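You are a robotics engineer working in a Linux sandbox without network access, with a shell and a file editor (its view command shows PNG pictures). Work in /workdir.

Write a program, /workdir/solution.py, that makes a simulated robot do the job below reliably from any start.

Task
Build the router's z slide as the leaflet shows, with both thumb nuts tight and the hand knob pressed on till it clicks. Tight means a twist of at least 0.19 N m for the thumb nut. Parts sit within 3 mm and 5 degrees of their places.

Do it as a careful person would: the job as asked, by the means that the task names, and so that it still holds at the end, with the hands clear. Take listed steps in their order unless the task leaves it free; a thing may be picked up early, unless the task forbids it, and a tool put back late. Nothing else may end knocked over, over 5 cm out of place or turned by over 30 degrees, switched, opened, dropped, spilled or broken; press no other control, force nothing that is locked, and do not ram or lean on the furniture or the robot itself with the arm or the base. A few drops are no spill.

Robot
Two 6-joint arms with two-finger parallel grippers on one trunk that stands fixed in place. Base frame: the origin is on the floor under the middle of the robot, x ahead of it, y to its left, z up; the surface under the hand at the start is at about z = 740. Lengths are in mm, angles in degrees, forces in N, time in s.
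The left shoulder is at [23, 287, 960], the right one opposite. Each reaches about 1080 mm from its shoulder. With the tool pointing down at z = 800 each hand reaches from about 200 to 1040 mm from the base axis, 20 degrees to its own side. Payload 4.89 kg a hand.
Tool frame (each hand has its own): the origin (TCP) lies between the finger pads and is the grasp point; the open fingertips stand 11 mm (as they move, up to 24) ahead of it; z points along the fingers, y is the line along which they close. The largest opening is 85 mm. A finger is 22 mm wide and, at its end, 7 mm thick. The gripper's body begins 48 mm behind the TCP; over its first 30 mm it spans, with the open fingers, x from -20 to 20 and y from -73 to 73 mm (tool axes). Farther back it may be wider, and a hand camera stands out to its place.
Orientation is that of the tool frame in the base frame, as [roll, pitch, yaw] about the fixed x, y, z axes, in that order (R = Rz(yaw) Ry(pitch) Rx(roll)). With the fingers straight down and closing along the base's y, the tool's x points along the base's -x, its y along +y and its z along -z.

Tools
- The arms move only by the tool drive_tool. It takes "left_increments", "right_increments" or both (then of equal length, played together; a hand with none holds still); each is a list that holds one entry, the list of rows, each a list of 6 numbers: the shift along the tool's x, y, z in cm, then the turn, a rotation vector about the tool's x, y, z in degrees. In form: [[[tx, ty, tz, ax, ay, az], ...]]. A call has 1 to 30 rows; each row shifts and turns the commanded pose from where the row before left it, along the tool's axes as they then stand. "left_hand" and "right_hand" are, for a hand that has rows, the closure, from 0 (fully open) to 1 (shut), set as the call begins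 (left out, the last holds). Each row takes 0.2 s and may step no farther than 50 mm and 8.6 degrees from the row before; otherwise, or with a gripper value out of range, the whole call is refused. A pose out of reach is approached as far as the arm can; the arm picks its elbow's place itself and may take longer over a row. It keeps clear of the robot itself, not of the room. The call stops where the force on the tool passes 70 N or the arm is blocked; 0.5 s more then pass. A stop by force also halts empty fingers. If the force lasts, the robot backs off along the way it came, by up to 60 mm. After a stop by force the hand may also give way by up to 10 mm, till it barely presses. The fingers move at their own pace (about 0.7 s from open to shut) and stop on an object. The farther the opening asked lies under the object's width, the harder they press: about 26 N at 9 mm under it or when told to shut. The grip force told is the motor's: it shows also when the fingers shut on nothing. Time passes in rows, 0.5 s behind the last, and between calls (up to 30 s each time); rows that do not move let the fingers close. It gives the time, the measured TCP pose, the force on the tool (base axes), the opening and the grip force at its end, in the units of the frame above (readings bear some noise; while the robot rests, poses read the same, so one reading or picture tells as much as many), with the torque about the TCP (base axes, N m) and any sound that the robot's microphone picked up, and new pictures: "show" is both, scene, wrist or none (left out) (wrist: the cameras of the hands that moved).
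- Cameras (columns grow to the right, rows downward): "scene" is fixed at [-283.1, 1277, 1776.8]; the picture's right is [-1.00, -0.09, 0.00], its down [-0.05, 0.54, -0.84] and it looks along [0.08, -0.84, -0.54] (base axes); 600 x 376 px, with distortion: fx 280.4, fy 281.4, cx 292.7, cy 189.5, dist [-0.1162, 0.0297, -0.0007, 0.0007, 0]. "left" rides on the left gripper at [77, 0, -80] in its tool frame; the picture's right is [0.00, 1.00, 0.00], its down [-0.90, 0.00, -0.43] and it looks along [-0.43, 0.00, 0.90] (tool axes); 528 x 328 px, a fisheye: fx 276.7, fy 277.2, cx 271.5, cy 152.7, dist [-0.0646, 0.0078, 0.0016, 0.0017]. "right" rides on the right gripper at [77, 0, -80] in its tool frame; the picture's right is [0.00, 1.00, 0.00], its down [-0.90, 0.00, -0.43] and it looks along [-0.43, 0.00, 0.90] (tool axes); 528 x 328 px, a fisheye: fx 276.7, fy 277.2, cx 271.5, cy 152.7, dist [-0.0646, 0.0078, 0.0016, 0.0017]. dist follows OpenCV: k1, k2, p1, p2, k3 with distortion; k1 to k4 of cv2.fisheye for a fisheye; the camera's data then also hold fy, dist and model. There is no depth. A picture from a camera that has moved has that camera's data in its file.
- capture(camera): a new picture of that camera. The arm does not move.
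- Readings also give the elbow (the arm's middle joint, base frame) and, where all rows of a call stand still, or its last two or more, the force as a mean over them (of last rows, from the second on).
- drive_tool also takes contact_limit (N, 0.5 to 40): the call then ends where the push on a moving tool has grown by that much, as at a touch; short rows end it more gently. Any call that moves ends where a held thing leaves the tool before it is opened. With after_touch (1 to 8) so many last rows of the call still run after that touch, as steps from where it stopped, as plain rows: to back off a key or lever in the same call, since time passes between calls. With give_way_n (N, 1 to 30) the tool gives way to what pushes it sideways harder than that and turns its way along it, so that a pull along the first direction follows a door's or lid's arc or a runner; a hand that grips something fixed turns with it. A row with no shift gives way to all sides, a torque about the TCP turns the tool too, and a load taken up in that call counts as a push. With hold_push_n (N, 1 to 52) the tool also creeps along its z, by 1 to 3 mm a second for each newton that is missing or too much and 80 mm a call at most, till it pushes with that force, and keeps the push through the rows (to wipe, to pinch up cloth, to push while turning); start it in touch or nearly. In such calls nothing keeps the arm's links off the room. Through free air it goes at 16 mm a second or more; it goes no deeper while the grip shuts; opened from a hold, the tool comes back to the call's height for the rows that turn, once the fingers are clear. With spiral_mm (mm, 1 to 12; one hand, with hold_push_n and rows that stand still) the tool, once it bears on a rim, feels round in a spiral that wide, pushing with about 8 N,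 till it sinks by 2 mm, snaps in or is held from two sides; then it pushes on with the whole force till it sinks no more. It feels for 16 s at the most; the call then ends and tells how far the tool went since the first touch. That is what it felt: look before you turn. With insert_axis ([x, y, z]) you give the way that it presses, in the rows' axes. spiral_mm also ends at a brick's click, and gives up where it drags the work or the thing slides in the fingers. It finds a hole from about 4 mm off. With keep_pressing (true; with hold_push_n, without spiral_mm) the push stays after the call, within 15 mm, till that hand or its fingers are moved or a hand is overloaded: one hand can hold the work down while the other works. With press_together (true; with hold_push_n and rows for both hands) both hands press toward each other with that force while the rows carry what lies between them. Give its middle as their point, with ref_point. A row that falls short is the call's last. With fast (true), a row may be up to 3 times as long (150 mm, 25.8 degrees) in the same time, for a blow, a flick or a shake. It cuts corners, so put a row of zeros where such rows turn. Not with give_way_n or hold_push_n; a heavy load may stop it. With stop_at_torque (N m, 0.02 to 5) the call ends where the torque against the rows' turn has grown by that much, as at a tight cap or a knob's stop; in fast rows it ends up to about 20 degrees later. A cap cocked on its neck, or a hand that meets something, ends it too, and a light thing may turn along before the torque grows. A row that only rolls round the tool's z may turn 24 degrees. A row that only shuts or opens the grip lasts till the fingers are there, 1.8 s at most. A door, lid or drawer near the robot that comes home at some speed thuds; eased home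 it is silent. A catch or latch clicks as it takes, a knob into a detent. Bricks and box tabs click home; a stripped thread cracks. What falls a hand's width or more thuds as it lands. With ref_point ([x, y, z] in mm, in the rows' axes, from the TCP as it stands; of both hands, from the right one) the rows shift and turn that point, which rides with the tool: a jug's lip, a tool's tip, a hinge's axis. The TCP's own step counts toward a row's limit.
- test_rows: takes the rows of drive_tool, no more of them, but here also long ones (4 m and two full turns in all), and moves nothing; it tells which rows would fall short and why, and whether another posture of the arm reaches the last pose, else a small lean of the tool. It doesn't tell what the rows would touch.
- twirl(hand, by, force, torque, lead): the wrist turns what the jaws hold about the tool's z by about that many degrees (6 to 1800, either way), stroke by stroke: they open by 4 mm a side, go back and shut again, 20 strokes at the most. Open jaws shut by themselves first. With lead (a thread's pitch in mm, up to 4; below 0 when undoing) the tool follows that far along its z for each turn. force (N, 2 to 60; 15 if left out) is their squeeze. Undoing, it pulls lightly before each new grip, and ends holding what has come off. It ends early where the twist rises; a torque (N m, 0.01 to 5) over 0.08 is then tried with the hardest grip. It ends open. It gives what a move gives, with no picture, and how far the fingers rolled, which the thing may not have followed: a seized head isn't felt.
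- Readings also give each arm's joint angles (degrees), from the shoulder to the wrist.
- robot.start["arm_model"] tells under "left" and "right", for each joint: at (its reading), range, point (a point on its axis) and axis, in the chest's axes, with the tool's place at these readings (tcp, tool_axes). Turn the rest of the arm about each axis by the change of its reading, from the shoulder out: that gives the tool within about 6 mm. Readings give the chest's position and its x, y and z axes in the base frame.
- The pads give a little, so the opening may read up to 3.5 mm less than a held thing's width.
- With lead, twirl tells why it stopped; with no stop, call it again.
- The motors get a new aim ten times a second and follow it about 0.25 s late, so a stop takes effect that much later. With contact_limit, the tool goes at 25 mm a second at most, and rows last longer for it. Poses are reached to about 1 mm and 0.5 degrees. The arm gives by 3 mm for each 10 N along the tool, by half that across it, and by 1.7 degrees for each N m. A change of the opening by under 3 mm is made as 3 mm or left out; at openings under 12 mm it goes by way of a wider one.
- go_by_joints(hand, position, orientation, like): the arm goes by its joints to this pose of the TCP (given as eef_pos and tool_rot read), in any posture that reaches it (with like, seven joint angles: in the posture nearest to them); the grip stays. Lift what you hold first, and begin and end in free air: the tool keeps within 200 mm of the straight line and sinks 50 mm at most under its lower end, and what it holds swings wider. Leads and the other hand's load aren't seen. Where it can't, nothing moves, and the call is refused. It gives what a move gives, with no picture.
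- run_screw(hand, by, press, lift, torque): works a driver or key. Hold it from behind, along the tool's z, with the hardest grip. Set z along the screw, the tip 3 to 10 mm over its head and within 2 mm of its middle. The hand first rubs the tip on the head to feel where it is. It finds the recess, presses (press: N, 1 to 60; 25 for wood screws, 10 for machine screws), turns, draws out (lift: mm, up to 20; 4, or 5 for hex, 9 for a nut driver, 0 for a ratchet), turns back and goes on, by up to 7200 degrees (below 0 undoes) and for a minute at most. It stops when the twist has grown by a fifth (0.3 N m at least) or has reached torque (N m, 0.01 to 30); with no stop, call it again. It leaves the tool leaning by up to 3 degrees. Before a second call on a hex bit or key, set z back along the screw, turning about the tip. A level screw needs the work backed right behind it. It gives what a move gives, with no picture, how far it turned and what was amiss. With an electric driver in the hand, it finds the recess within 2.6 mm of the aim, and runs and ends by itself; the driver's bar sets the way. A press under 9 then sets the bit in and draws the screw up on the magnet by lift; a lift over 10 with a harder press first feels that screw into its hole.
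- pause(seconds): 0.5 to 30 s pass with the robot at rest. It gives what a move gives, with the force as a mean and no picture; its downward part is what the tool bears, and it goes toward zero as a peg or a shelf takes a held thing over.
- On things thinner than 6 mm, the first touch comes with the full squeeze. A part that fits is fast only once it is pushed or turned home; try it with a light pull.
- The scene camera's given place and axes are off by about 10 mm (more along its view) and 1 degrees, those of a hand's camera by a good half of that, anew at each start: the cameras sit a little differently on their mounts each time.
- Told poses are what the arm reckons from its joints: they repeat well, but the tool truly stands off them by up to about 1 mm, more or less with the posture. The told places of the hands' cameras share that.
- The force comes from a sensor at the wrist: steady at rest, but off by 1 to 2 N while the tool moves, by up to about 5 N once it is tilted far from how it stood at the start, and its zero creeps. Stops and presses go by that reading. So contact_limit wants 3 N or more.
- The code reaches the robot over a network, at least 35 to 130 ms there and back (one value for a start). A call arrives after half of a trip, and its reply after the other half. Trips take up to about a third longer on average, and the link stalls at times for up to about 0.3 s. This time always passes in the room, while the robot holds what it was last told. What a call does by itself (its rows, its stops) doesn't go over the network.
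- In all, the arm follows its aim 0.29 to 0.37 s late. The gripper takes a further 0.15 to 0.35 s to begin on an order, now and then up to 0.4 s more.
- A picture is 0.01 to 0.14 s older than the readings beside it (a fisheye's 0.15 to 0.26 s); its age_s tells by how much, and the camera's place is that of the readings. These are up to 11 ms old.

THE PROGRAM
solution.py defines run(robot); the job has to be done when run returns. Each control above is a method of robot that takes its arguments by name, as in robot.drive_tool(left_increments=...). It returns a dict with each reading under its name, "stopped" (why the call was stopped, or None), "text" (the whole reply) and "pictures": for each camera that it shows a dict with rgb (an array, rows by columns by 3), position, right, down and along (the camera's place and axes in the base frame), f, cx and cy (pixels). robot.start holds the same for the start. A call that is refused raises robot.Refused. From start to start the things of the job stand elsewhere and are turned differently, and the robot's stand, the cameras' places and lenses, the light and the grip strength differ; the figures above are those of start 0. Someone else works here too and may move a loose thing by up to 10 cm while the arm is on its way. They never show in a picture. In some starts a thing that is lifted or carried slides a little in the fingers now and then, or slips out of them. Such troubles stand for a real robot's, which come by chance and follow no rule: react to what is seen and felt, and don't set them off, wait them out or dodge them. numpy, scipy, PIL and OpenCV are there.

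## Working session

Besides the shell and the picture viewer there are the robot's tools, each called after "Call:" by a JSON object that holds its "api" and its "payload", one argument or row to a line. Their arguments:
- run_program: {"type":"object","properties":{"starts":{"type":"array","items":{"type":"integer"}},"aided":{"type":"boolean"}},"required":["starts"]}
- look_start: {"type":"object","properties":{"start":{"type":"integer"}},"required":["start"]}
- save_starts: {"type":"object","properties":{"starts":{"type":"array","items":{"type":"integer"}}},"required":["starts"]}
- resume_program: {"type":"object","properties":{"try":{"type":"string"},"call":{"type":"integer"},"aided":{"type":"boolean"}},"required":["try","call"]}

Start 0 reads:
clock: 0.0
left_eef_pos: [541.3, 146.1, 1146.2]
left_tool_rot: [-180.0, 0.0, -180.0]
left_wrist_force: [0.0, 0.0, 0.0]
left_wrist_torque: [0.0, 0.0, 0.0]
left_grip_width: 85.2
left_grasp_force: 0.1
left_joint angles: [15.7, 6.1, 0.0, 83.1, 89.2, 90.0, 15.7]
left_elbow: [101.9, 401.0, 1383.1]
right_eef_pos: [596.8, -306.1, 1107.6]
right_tool_rot: [180.0, 0.0, 179.8]
right_wrist_force: [0.0, 0.0, 0.0]
right_wrist_torque: [0.0, 0.0, 0.0]
right_grip_width: 85.2
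right_grasp_force: 0.0
right_joint angles: [-2.1, 5.6, 0.0, 89.3, 94.9, 90.0, -2.0]
right_elbow: [101.8, -415.1, 1382.8]
chest position: [0.1, -0.1, 960.0]
chest axes: [[1.0, -0.0002, 0.0], [0.0002, 1.0, 0.0], [0.0, 0.0, 1.0]]
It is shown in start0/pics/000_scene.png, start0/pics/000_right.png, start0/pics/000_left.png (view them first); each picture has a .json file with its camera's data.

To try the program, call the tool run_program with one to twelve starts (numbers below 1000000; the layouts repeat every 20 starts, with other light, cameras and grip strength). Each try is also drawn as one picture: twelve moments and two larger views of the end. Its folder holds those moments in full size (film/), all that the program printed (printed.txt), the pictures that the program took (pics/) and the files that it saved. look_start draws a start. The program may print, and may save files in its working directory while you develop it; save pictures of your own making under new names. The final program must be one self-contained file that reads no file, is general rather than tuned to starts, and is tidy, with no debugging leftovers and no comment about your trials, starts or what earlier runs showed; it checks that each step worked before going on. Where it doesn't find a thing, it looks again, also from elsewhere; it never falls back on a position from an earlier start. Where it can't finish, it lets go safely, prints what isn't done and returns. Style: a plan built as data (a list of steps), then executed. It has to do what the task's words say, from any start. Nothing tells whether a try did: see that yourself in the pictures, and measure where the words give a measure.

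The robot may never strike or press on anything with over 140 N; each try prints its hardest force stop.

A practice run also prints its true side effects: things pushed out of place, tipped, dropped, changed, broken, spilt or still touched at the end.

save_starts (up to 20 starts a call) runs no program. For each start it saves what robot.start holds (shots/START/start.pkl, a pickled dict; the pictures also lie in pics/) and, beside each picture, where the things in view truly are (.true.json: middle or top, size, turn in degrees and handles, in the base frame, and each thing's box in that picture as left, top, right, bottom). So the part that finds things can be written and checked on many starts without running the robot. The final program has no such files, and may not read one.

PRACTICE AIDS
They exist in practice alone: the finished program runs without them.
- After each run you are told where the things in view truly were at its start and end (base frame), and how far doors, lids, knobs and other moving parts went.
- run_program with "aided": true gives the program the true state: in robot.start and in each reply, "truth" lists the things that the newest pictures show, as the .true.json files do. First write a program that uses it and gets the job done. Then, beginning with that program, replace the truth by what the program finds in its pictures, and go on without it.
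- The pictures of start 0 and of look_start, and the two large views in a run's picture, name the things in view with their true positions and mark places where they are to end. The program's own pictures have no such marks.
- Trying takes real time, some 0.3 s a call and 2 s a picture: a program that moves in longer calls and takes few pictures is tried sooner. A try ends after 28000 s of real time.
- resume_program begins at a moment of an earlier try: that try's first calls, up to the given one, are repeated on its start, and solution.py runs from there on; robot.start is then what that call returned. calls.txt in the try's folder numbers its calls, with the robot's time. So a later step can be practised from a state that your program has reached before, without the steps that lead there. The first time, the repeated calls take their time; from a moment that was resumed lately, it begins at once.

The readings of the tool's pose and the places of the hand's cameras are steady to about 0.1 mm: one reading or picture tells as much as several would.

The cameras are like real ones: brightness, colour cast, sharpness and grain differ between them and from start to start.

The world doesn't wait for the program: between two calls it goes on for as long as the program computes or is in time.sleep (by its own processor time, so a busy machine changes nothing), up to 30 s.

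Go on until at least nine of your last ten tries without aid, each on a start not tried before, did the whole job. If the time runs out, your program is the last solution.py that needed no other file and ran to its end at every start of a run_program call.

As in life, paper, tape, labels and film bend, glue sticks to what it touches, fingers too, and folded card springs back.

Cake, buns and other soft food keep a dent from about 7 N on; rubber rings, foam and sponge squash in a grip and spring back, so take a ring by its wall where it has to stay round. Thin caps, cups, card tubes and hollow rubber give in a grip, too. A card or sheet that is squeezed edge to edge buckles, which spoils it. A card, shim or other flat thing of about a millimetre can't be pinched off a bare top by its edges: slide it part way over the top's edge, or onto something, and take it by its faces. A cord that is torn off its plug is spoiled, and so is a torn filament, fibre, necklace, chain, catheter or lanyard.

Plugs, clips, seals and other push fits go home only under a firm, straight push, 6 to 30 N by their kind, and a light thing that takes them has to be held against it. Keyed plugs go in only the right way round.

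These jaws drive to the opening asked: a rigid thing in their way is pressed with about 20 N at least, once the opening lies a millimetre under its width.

```bash
cd /workdir; ls -laR . | head -50; cat start0/pics/*.json; nproc; free -g; python3 -c "import sys, numpy, scipy, cv2, PIL; print(sys.version, numpy.__version__, scipy.__version__, cv2.__version__, PIL.__version__)"
```

```text
.:
total 16
drwxr-xr-x  4 agent agent 4096 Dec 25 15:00 .
drwxr-xr-x 22 root  root  4096 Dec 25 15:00 ..
drwxr-xr-x  2 agent agent 4096 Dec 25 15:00 pics
drwxr-xr-x  3 agent agent 4096 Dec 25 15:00 start0

./pics:
total 8
drwxr-xr-x 2 agent agent 4096 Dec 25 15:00 .
drwxr-xr-x 4 agent agent 4096 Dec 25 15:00 ..

./start0:
total 12
drwxr-xr-x 3 agent agent 4096 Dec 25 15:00 .
drwxr-xr-x 4 agent agent 4096 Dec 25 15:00 ..
drwxr-xr-x 2 agent agent 4096 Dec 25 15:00 pics

./start0/pics:
total 824
drwxr-xr-x 2 agent agent   4096 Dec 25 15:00 .
drwxr-xr-x 3 agent agent   4096 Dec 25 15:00 ..
-rw-r--r-- 1 agent agent    269 Jan  1  1970 000_left.json
-rw-r--r-- 1 agent agent 225428 Jan  1  1970 000_left.png
-rw-r--r-- 1 agent agent    271 Jan  1  1970 000_right.json
-rw-r--r-- 1 agent agent 286191 Jan  1  1970 000_right.png
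-rw-r--r-- 1 agent agent    278 Jan  1  1970 000_scene.json
-rw-r--r-- 1 agent agent 303562 Jan  1  1970 000_scene.png
{"position": [463.9, 144.6, 1226.5], "right": [-0.0015, 1.0, -0.0012], "down": [0.9024, 0.0019, 0.431], "along": [0.431, -0.0003, -0.9024], "f": 276.7, "cx": 271.5, "cy": 152.7, "fy": 277.2, "dist": [-0.0646, 0.0078, 0.0016, 0.0017], "model": "fisheye", "age_s": 0.225}{"position": [519.8, -306.0, 1186.9], "right": [0.0013, 1.0, -0.0003], "down": [0.9027, -0.001, 0.4303], "along": [0.4303, -0.0009, -0.9027], "f": 276.7, "cx": 271.5, "cy": 152.7, "fy": 277.2, "dist": [-0.0646, 0.0078, 0.0016, 0.0017], "model": "fisheye", "age_s": 0.246}{"position": [-283.1, 1277.0, 1776.8], "right": [-0.9959, -0.0909, 0.0], "down": [-0.0491, 0.5374, -0.8419], "along": [0.0765, -0.8384, -0.5397], "f": 280.4, "cx": 292.7, "cy": 189.5, "fy": 281.4, "dist": [-0.1162, 0.0297, -0.0007, 0.0007, 0], "model": "radial", "age_s": 0.023}2
               total        used        free      shared  buff/cache   available
Mem:               3           0           3           0           0           3
Swap:              0           0           0
3.13.15 (main, Aug  5 2026, 12:25:43) [GCC 15.3.0] 2.3.5 1.16.1 4.12.0 12.3.0
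```

View /workdir/start0/pics/000_scene.png

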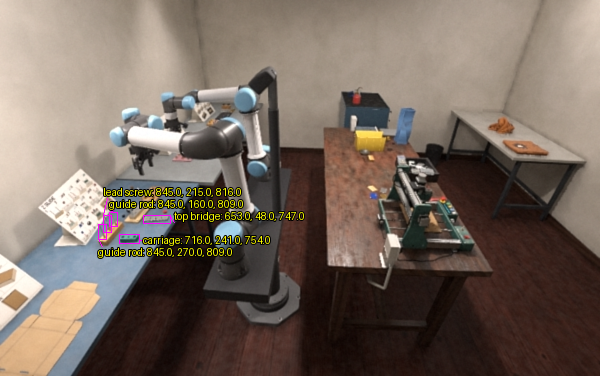

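View /workdir/start0/pics/000_right.png

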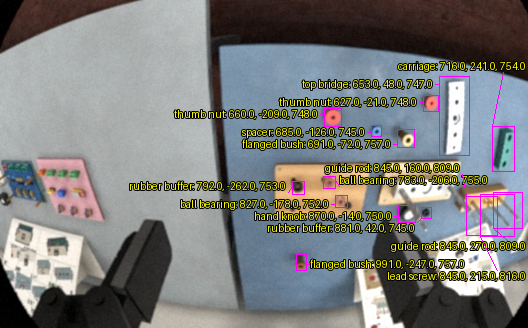

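View /workdir/start0/pics/000_left.png

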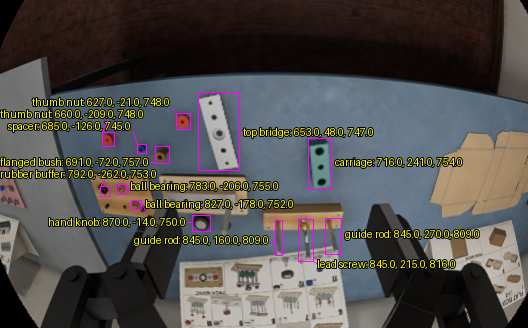

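Call:
{"api": "save_starts", "payload": {
  "starts": [0,1,2,3,4,5,6,7,8,9,10,11,12,13,14,15,16,17,18,19]
}}

```text
shots/0: start.pkl, pics/000_scene.true.json, pics/000_right.true.json, pics/000_left.true.json
shots/1: start.pkl, pics/000_scene.true.json, pics/000_right.true.json, pics/000_left.true.json
shots/2: start.pkl, pics/000_scene.true.json, pics/000_right.true.json, pics/000_left.true.json
shots/3: start.pkl, pics/000_scene.true.json, pics/000_right.true.json, pics/000_left.true.json
shots/4: start.pkl, pics/000_scene.true.json, pics/000_right.true.json, pics/000_left.true.json
shots/5: start.pkl, pics/000_scene.true.json, pics/000_right.true.json, pics/000_left.true.json
shots/6: start.pkl, pics/000_scene.true.json, pics/000_right.true.json, pics/000_left.true.json
shots/7: start.pkl, pics/000_scene.true.json, pics/000_right.true.json, pics/000_left.true.json
shots/8: start.pkl, pics/000_scene.true.json, pics/000_right.true.json, pics/000_left.true.json
shots/9: start.pkl, pics/000_scene.true.json, pics/000_right.true.json, pics/000_left.true.json
shots/10: start.pkl, pics/000_scene.true.json, pics/000_right.true.json, pics/000_left.true.json
shots/11: start.pkl, pics/000_scene.true.json, pics/000_right.true.json, pics/000_left.true.json
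shots/12: start.pkl, pics/000_scene.true.json, pics/000_right.true.json, pics/000_left.true.json
shots/13: start.pkl, pics/000_scene.true.json, pics/000_right.true.json, pics/000_left.true.json
shots/14: start.pkl, pics/000_scene.true.json, pics/000_right.true.json, pics/000_left.true.json
shots/15: start.pkl, pics/000_scene.true.json, pics/000_right.true.json, pics/000_left.true.json
shots/16: start.pkl, pics/000_scene.true.json, pics/000_right.true.json, pics/000_left.true.json
shots/17: start.pkl, pics/000_scene.true.json, pics/000_right.true.json, pics/000_left.true.json
shots/18: start.pkl, pics/000_scene.true.json, pics/000_right.true.json, pics/000_left.true.json
shots/19: start.pkl, pics/000_scene.true.json, pics/000_right.true.json, pics/000_left.true.json
```

Call:
{"api": "look_start", "payload": {
  "start": 1
}}

```text
clock: 0.0
left_eef_pos: [609.0, 195.6, 1060.9]
left_tool_rot: [-180.0, -0.1, 179.9]
left_wrist_force: [0.0, 0.0, 0.0]
left_wrist_torque: [0.0, 0.0, 0.0]
left_grip_width: 85.2
left_grasp_force: 0.0
left_joint angles: [9.2, 12.6, 0.0, 88.0, 100.5, 90.0, 9.1]
left_elbow: [150.0, 398.1, 1375.0]
right_eef_pos: [555.6, -261.0, 1120.0]
right_tool_rot: [-180.0, 0.1, 180.0]
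right_wrist_force: [0.0, 0.0, 0.0]
right_wrist_torque: [0.0, 0.0, 0.0]
right_grip_width: 85.2
right_grasp_force: 0.0
right_joint angles: [2.9, 1.5, 0.0, 91.8, 93.4, 90.0, 2.9]
right_elbow: [70.9, -412.1, 1385.0]
chest position: [0.1, -0.1, 959.9]
chest axes: [[1.0, -0.0002, 0.0], [0.0002, 1.0, 0.0], [0.0, 0.0, 1.0]]
pictures: runs/002_start1/pics/000_scene.png, runs/002_start1/pics/000_right.png, runs/002_start1/pics/000_left.png
```

```bash
cd /workdir; cat shots/0/pics/000_left.true.json; echo; echo; cat shots/0/pics/000_right.true.json; echo; echo; cat shots/0/pics/000_scene.true.json; echo; python3 -c "
import pickle
d=pickle.load(open('shots/0/start.pkl','rb'))
for k,v in d.items():
    if k=='pictures':
        for c,p in v.items(): print(c,{a:(b if a!='rgb' else b.shape) for a,b in p.items()})
    else: print(k,repr(v))
"
```

```text
{"time_s": 0.0, "things": [{"name": "ball bearing", "centre": [783.0, -206.0, 755.0], "size": [22.0, 22.0, 7.0], "yaw": -83.0, "tilt": 19, "foot_top_z": [747.0, 762.0], "box": [116, 184, 126, 194]}, {"name": "guide rod", "centre": [845.0, 270.0, 809.0], "size": [10.0, 10.0, 122.0], "yaw": -90.0, "tilt": 0, "foot_top_z": [748.0, 870.0], "box": [325, 218, 341, 254]}, {"name": "rubber buffer", "centre": [881.0, 42.0, 745.0], "size": [20.0, 20.0, 10.0], "yaw": -39.0, "tilt": 0, "foot_top_z": [740.0, 750.0]}, {"name": "flanged bush", "centre": [991.0, -247.0, 757.0], "size": [22.0, 22.0, 35.0], "yaw": -39.0, "tilt": 0, "foot_top_z": [740.0, 775.0]}, {"name": "ball bearing", "centre": [827.0, -178.0, 752.0], "size": [22.0, 22.0, 7.0], "yaw": -86.0, "tilt": 0, "foot_top_z": [748.0, 755.0], "box": [131, 200, 141, 209]}, {"name": "guide rod", "centre": [845.0, 160.0, 809.0], "size": [10.0, 10.0, 122.0], "yaw": -90.0, "tilt": 0, "foot_top_z":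 [748.0, 870.0], "box": [275, 220, 282, 255]}, {"name": "rubber buffer", "centre": [792.0, -262.0, 753.0], "size": [20.0, 20.0, 10.0], "yaw": 91.0, "tilt": 0, "foot_top_z": [748.0, 758.0], "box": [100, 186, 109, 196]}, {"name": "flanged bush", "centre": [691.0, -72.0, 757.0], "size": [22.0, 22.0, 35.0], "yaw": 165.0, "tilt": 0, "foot_top_z": [740.0, 775.0], "box": [155, 146, 169, 163]}, {"name": "carriage", "centre": [716.0, 241.0, 754.0], "size": [96.0, 36.0, 28.0], "yaw": 9.0, "tilt": 0, "foot_top_z": [740.0, 768.0], "box": [308, 138, 331, 189]}, {"name": "lead screw", "centre": [845.0, 215.0, 816.0], "size": [22.0, 22.0, 136.0], "yaw": -90.0, "tilt": 0, "foot_top_z": [748.0, 884.0], "box": [298, 219, 313, 261]}, {"name": "top bridge", "centre": [653.0, 48.0, 747.0], "size": [148.0, 40.0, 14.0], "yaw": 11.0, "tilt": 0, "foot_top_z": [740.0, 754.0], "box": [198, 92, 239, 170]}, {"name": "spacer", "centre": [685.0, -126.0, 745.0], "size": [16.0, 16.0, 10.0], "yaw": -65.0, "tilt": 0, "foot_top_z": [740.0, 750.0], "box": [137, 144, 146, 153]}, {"name": "thumb nut", "centre": [660.0, -209.0, 748.0], "size": [26.0, 26.0, 15.0], "yaw": -152.0, "tilt": 0, "foot_top_z": [740.0, 755.0], "box": [102, 132, 114, 146]}, {"name": "thumb nut", "centre": [627.0, -21.0, 748.0], "size": [26.0, 26.0, 15.0], "yaw": 125.0, "tilt": 0, "foot_top_z": [740.0, 755.0], "box": [176, 113, 190, 129]}, {"name": "hand knob", "centre": [870.0, -14.0, 750.0], "size": [38.0, 38.0, 20.0], "yaw": -6.0, "tilt": 0, "foot_top_z": [740.0, 760.0], "box": [192, 215, 210, 231]}]}

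{"time_s": 0.0, "things": [{"name": "ball bearing", "centre": [783.0, -206.0, 755.0], "size": [22.0, 22.0, 7.0], "yaw": -83.0, "tilt": 19, "foot_top_z": [747.0, 762.0], "box": [323, 176, 335, 188]}, {"name": "guide rod", "centre": [845.0, 270.0, 809.0], "size": [10.0, 10.0, 122.0], "yaw": -90.0, "tilt": 0, "foot_top_z": [748.0, 870.0], "box": [493, 192, 522, 228]}, {"name": "rubber buffer", "centre": [881.0, 42.0, 745.0], "size": [20.0, 20.0, 10.0], "yaw": -39.0, "tilt": 0, "foot_top_z": [740.0, 750.0], "box": [421, 207, 431, 218]}, {"name": "flanged bush", "centre": [991.0, -247.0, 757.0], "size": [22.0, 22.0, 35.0], "yaw": -39.0, "tilt": 0, "foot_top_z": [740.0, 775.0], "box": [296, 254, 306, 270]}, {"name": "ball bearing", "centre": [827.0, -178.0, 752.0], "size": [22.0, 22.0, 7.0], "yaw": -86.0, "tilt": 0, "foot_top_z": [748.0, 755.0], "box": [335, 195, 347, 207]}, {"name": "guide rod", "centre": [845.0, 160.0, 809.0], "size": [10.0, 10.0, 122.0], "yaw": -90.0, "tilt": 0, "foot_top_z": [748.0, 870.0], "box": [466, 196, 497, 235]}, {"name": "rubber buffer", "centre": [792.0, -262.0, 753.0], "size": [20.0, 20.0, 10.0], "yaw": 91.0, "tilt": 0, "foot_top_z": [748.0, 758.0], "box": [292, 181, 304, 194]}, {"name": "flanged bush", "centre": [691.0, -72.0, 757.0], "size": [22.0, 22.0, 35.0], "yaw": 165.0, "tilt": 0, "foot_top_z": [740.0, 775.0], "box": [397, 129, 414, 147]}, {"name": "carriage", "centre": [716.0, 241.0, 754.0], "size": [96.0, 36.0, 28.0], "yaw": 9.0, "tilt": 0, "foot_top_z": [740.0, 768.0], "box": [492, 126, 514, 171]}, {"name": "lead screw", "centre": [845.0, 215.0, 816.0], "size": [22.0, 22.0, 136.0], "yaw": -90.0, "tilt": 0, "foot_top_z": [748.0, 884.0], "box": [480, 194, 514, 236]}, {"name": "top bridge", "centre": [653.0, 48.0, 747.0], "size": [148.0, 40.0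, 14.0], "yaw": 11.0, "tilt": 0, "foot_top_z": [740.0, 754.0], "box": [439, 76, 469, 155]}, {"name": "spacer", "centre": [685.0, -126.0, 745.0], "size": [16.0, 16.0, 10.0], "yaw": -65.0, "tilt": 0, "foot_top_z": [740.0, 750.0], "box": [371, 125, 381, 136]}, {"name": "thumb nut", "centre": [660.0, -209.0, 748.0], "size": [26.0, 26.0, 15.0], "yaw": -152.0, "tilt": 0, "foot_top_z": [740.0, 755.0], "box": [324, 108, 341, 126]}, {"name": "thumb nut", "centre": [627.0, -21.0, 748.0], "size": [26.0, 26.0, 15.0], "yaw": 125.0, "tilt": 0, "foot_top_z": [740.0, 755.0], "box": [423, 95, 438, 111]}, {"name": "hand knob", "centre": [870.0, -14.0, 750.0], "size": [38.0, 38.0, 20.0], "yaw": -6.0, "tilt": 0, "foot_top_z": [740.0, 760.0], "box": [398, 205, 415, 222]}]}

{"time_s": 0.0, "things": [{"name": "ball bearing", "centre": [783.0, -206.0, 755.0], "size": [22.0, 22.0, 7.0], "yaw": -83.0, "tilt": 19, "foot_top_z": [747.0, 762.0]}, {"name": "guide rod", "centre": [845.0, 270.0, 809.0], "size": [10.0, 10.0, 122.0], "yaw": -90.0, "tilt": 0, "foot_top_z": [748.0, 870.0], "box": [98, 224, 106, 239]}, {"name": "rubber buffer", "centre": [881.0, 42.0, 745.0], "size": [20.0, 20.0, 10.0], "yaw": -39.0, "tilt": 0, "foot_top_z": [740.0, 750.0]}, {"name": "flanged bush", "centre": [991.0, -247.0, 757.0], "size": [22.0, 22.0, 35.0], "yaw": -39.0, "tilt": 0, "foot_top_z": [740.0, 775.0]}, {"name": "ball bearing", "centre": [827.0, -178.0, 752.0], "size": [22.0, 22.0, 7.0], "yaw": -86.0, "tilt": 0, "foot_top_z": [748.0, 755.0]}, {"name": "guide rod", "centre": [845.0, 160.0, 809.0], "size": [10.0, 10.0, 122.0], "yaw": -90.0, "tilt": 0, "foot_top_z": [748.0, 870.0], "box": [109, 212, 117, 226]}, {"name": "rubber buffer", "centre": [792.0, -262.0, 753.0], "size": [20.0, 20.0, 10.0], "yaw": 91.0, "tilt":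 0, "foot_top_z": [748.0, 758.0]}, {"name": "flanged bush", "centre": [691.0, -72.0, 757.0], "size": [22.0, 22.0, 35.0], "yaw": 165.0, "tilt": 0, "foot_top_z": [740.0, 775.0]}, {"name": "carriage", "centre": [716.0, 241.0, 754.0], "size": [96.0, 36.0, 28.0], "yaw": 9.0, "tilt": 0, "foot_top_z": [740.0, 768.0], "box": [119, 234, 139, 243]}, {"name": "lead screw", "centre": [845.0, 215.0, 816.0], "size": [22.0, 22.0, 136.0], "yaw": -90.0, "tilt": 0, "foot_top_z": [748.0, 884.0], "box": [103, 215, 111, 232]}, {"name": "top bridge", "centre": [653.0, 48.0, 747.0], "size": [148.0, 40.0, 14.0], "yaw": 11.0, "tilt": 0, "foot_top_z": [740.0, 754.0], "box": [143, 215, 170, 223]}, {"name": "spacer", "centre": [685.0, -126.0, 745.0], "size": [16.0, 16.0, 10.0], "yaw": -65.0, "tilt": 0, "foot_top_z": [740.0, 750.0]}, {"name": "thumb nut", "centre": [660.0, -209.0, 748.0], "size": [26.0, 26.0, 15.0], "yaw": -152.0, "tilt": 0, "foot_top_z": [740.0, 755.0]}, {"name": "thumb nut", "centre": [627.0, -21.0, 748.0], "size": [26.0, 26.0, 15.0], "yaw": 125.0, "tilt": 0, "foot_top_z": [740.0, 755.0]}, {"name": "hand knob", "centre": [870.0, -14.0, 750.0], "size": [38.0, 38.0, 20.0], "yaw": -6.0, "tilt": 0, "foot_top_z": [740.0, 760.0]}]}
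stopped None
text 'clock: 0.0\nleft_eef_pos: [541.3, 146.1, 1146.2]\nleft_tool_rot: [-180.0, 0.0, -180.0]\nleft_wrist_force: [0.0, 0.0, 0.0]\nleft_wrist_torque: [0.0, 0.0, 0.0]\nleft_grip_width: 85.2\nleft_grasp_force: 0.1\nleft_joint angles: [15.7, 6.1, 0.0, 83.1, 89.2, 90.0, 15.7]\nleft_elbow: [101.9, 401.0, 1383.1]\nright_eef_pos: [596.8, -306.1, 1107.6]\nright_tool_rot: [180.0, 0.0, 179.8]\nright_wrist_force: [0.0, 0.0, 0.0]\nright_wrist_torque: [0.0, 0.0, 0.0]\nright_grip_width: 85.2\nright_grasp_force: 0.0\nright_joint angles: [-2.1, 5.6, 0.0, 89.3, 94.9, 90.0, -2.0]\nright_elbow: [101.8, -415.1, 1382.8]\nchest position: [0.1, -0.1, 960.0]\nchest axes: [[1.0, -0.0002, 0.0], [0.0002, 1.0, 0.0], [0.0, 0.0, 1.0]]'
clock 0.0
left_eef_pos [541.3, 146.1, 1146.2]
left_tool_rot [-180.0, 0.0, -180.0]
left_wrist_force [0.0, 0.0, 0.0]
left_wrist_torque [0.0, 0.0, 0.0]
left_grip_width 85.2
left_grasp_force 0.1
left_joint angles [15.7, 6.1, 0.0, 83.1, 89.2, 90.0, 15.7]
left_elbow [101.9, 401.0, 1383.1]
right_eef_pos [596.8, -306.1, 1107.6]
right_tool_rot [180.0, 0.0, 179.8]
right_wrist_force [0.0, 0.0, 0.0]
right_wrist_torque [0.0, 0.0, 0.0]
right_grip_width 85.2
right_grasp_force 0.0
right_joint angles [-2.1, 5.6, 0.0, 89.3, 94.9, 90.0, -2.0]
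right_elbow [101.8, -415.1, 1382.8]
chest position [0.1, -0.1, 960.0]
chest axes [[1.0, -0.0002, 0.0], [0.0002, 1.0, 0.0], [0.0, 0.0, 1.0]]
scene {'position': array([-283.1, 1277. , 1776.8]), 'right': array([-0.9959, -0.0909,  0.    ]), 'down': array([-0.0491,  0.5374, -0.8419]), 'along': array([ 0.0765, -0.8384, -0.5397]), 'f': 280.4, 'cx': 292.7, 'cy': 189.5, 'fy': 281.4, 'dist': array([-0.1162,  0.0297, -0.0007,  0.0007,  0.    ]), 'model': 'radial', 'age_s': 0.023, 'rgb': (376, 600, 3)}
right {'position': array([ 519.8, -306. , 1186.9]), 'right': array([ 1.3e-03,  1.0e+00, -3.0e-04]), 'down': array([ 0.9027, -0.001 ,  0.4303]), 'along': array([ 4.303e-01, -9.000e-04, -9.027e-01]), 'f': 276.7, 'cx': 271.5, 'cy': 152.7, 'fy': 277.2, 'dist': array([-0.0646,  0.0078,  0.0016,  0.0017]), 'model': 'fisheye', 'age_s': 0.246, 'rgb': (328, 528, 3)}
left {'position': array([ 463.9,  144.6, 1226.5]), 'right': array([-0.0015,  1.    , -0.0012]), 'down': array([0.9024, 0.0019, 0.431 ]), 'along': array([ 4.310e-01, -3.000e-04, -9.024e-01]), 'f': 276.7, 'cx': 271.5, 'cy': 152.7, 'fy': 277.2, 'dist': array([-0.0646,  0.0078,  0.0016,  0.0017]), 'model': 'fisheye', 'age_s': 0.225, 'rgb': (328, 528, 3)}
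arm_model {'left': {'at': [15.65, 6.09, 0.0, 83.08, 89.21, 89.99, 15.68], 'range': [[-170.0, 170.0], [-95.0, 112.0], [0.0, 0.0], [2.0, 164.0], [-66.0, 273.0], [-170.0, 170.0], [-175.0, 175.0]], 'point': [[60.0, 420.0, 0.0], [22.8, 287.1, 0.0], [22.8, 287.1, 0.0], [101.5, 401.1, 422.6], [478.9, 295.3, 428.3], [444.7, 173.0, 428.3], [541.0, 146.0, 328.3]], 'axis': [[0.0, 0.0, -1.0], [0.2698, 0.9629, 0.0], [0.0, 0.0, 0.0], [0.2698, 0.9629, 0.0], [-0.2698, -0.9629, 0.0], [0.9629, -0.2698, 0.0007], [-0.0006, 0.0004, 1.0]], 'slides': [False, False, False, False, False, False, False], 'tcp': [541.1, 146.0, 186.3], 'tool_axes': [[-1.0, -0.0004, -0.0006], [-0.0004, 1.0, -0.0004], [0.0006, -0.0004, -1.0]]}, 'right': {'at': [-2.14, 5.61, 0.0, 89.28, 94.89, 90.0, -2.0], 'range': [[-170.0, 170.0], [-95.0, 112.0], [0.0, 0.0], [2.0, 164.0], [-66.0, 273.0], [-170.0, 170.0], [-175.0, 175.0]], 'point': [[60.0, -420.0, 0.0], [65.2, -282.1, 0.0], [65.2, -282.1, 0.0], [101.8, -414.6, 423.0], [492.1, -429.1, 389.6], [496.8, -302.2, 389.6], [596.8, -306.0, 289.6]], 'axis': [[0.0, 0.0, 1.0], [0.0373, 0.9993, 0.0], [0.0, 0.0, 0.0], [0.0373, 0.9993, 0.0], [-0.0373, -0.9993, 0.0], [-0.9993, 0.0373, 0.0], [0.0, 0.0, -1.0]], 'slides': [False, False, False, False, False, False, False], 'tcp': [596.8, -306.0, 147.5], 'tool_axes': [[-1.0, 0.0024, 0.0], [0.0024, 1.0, 0.0], [0.0, 0.0, -1.0]]}}
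```

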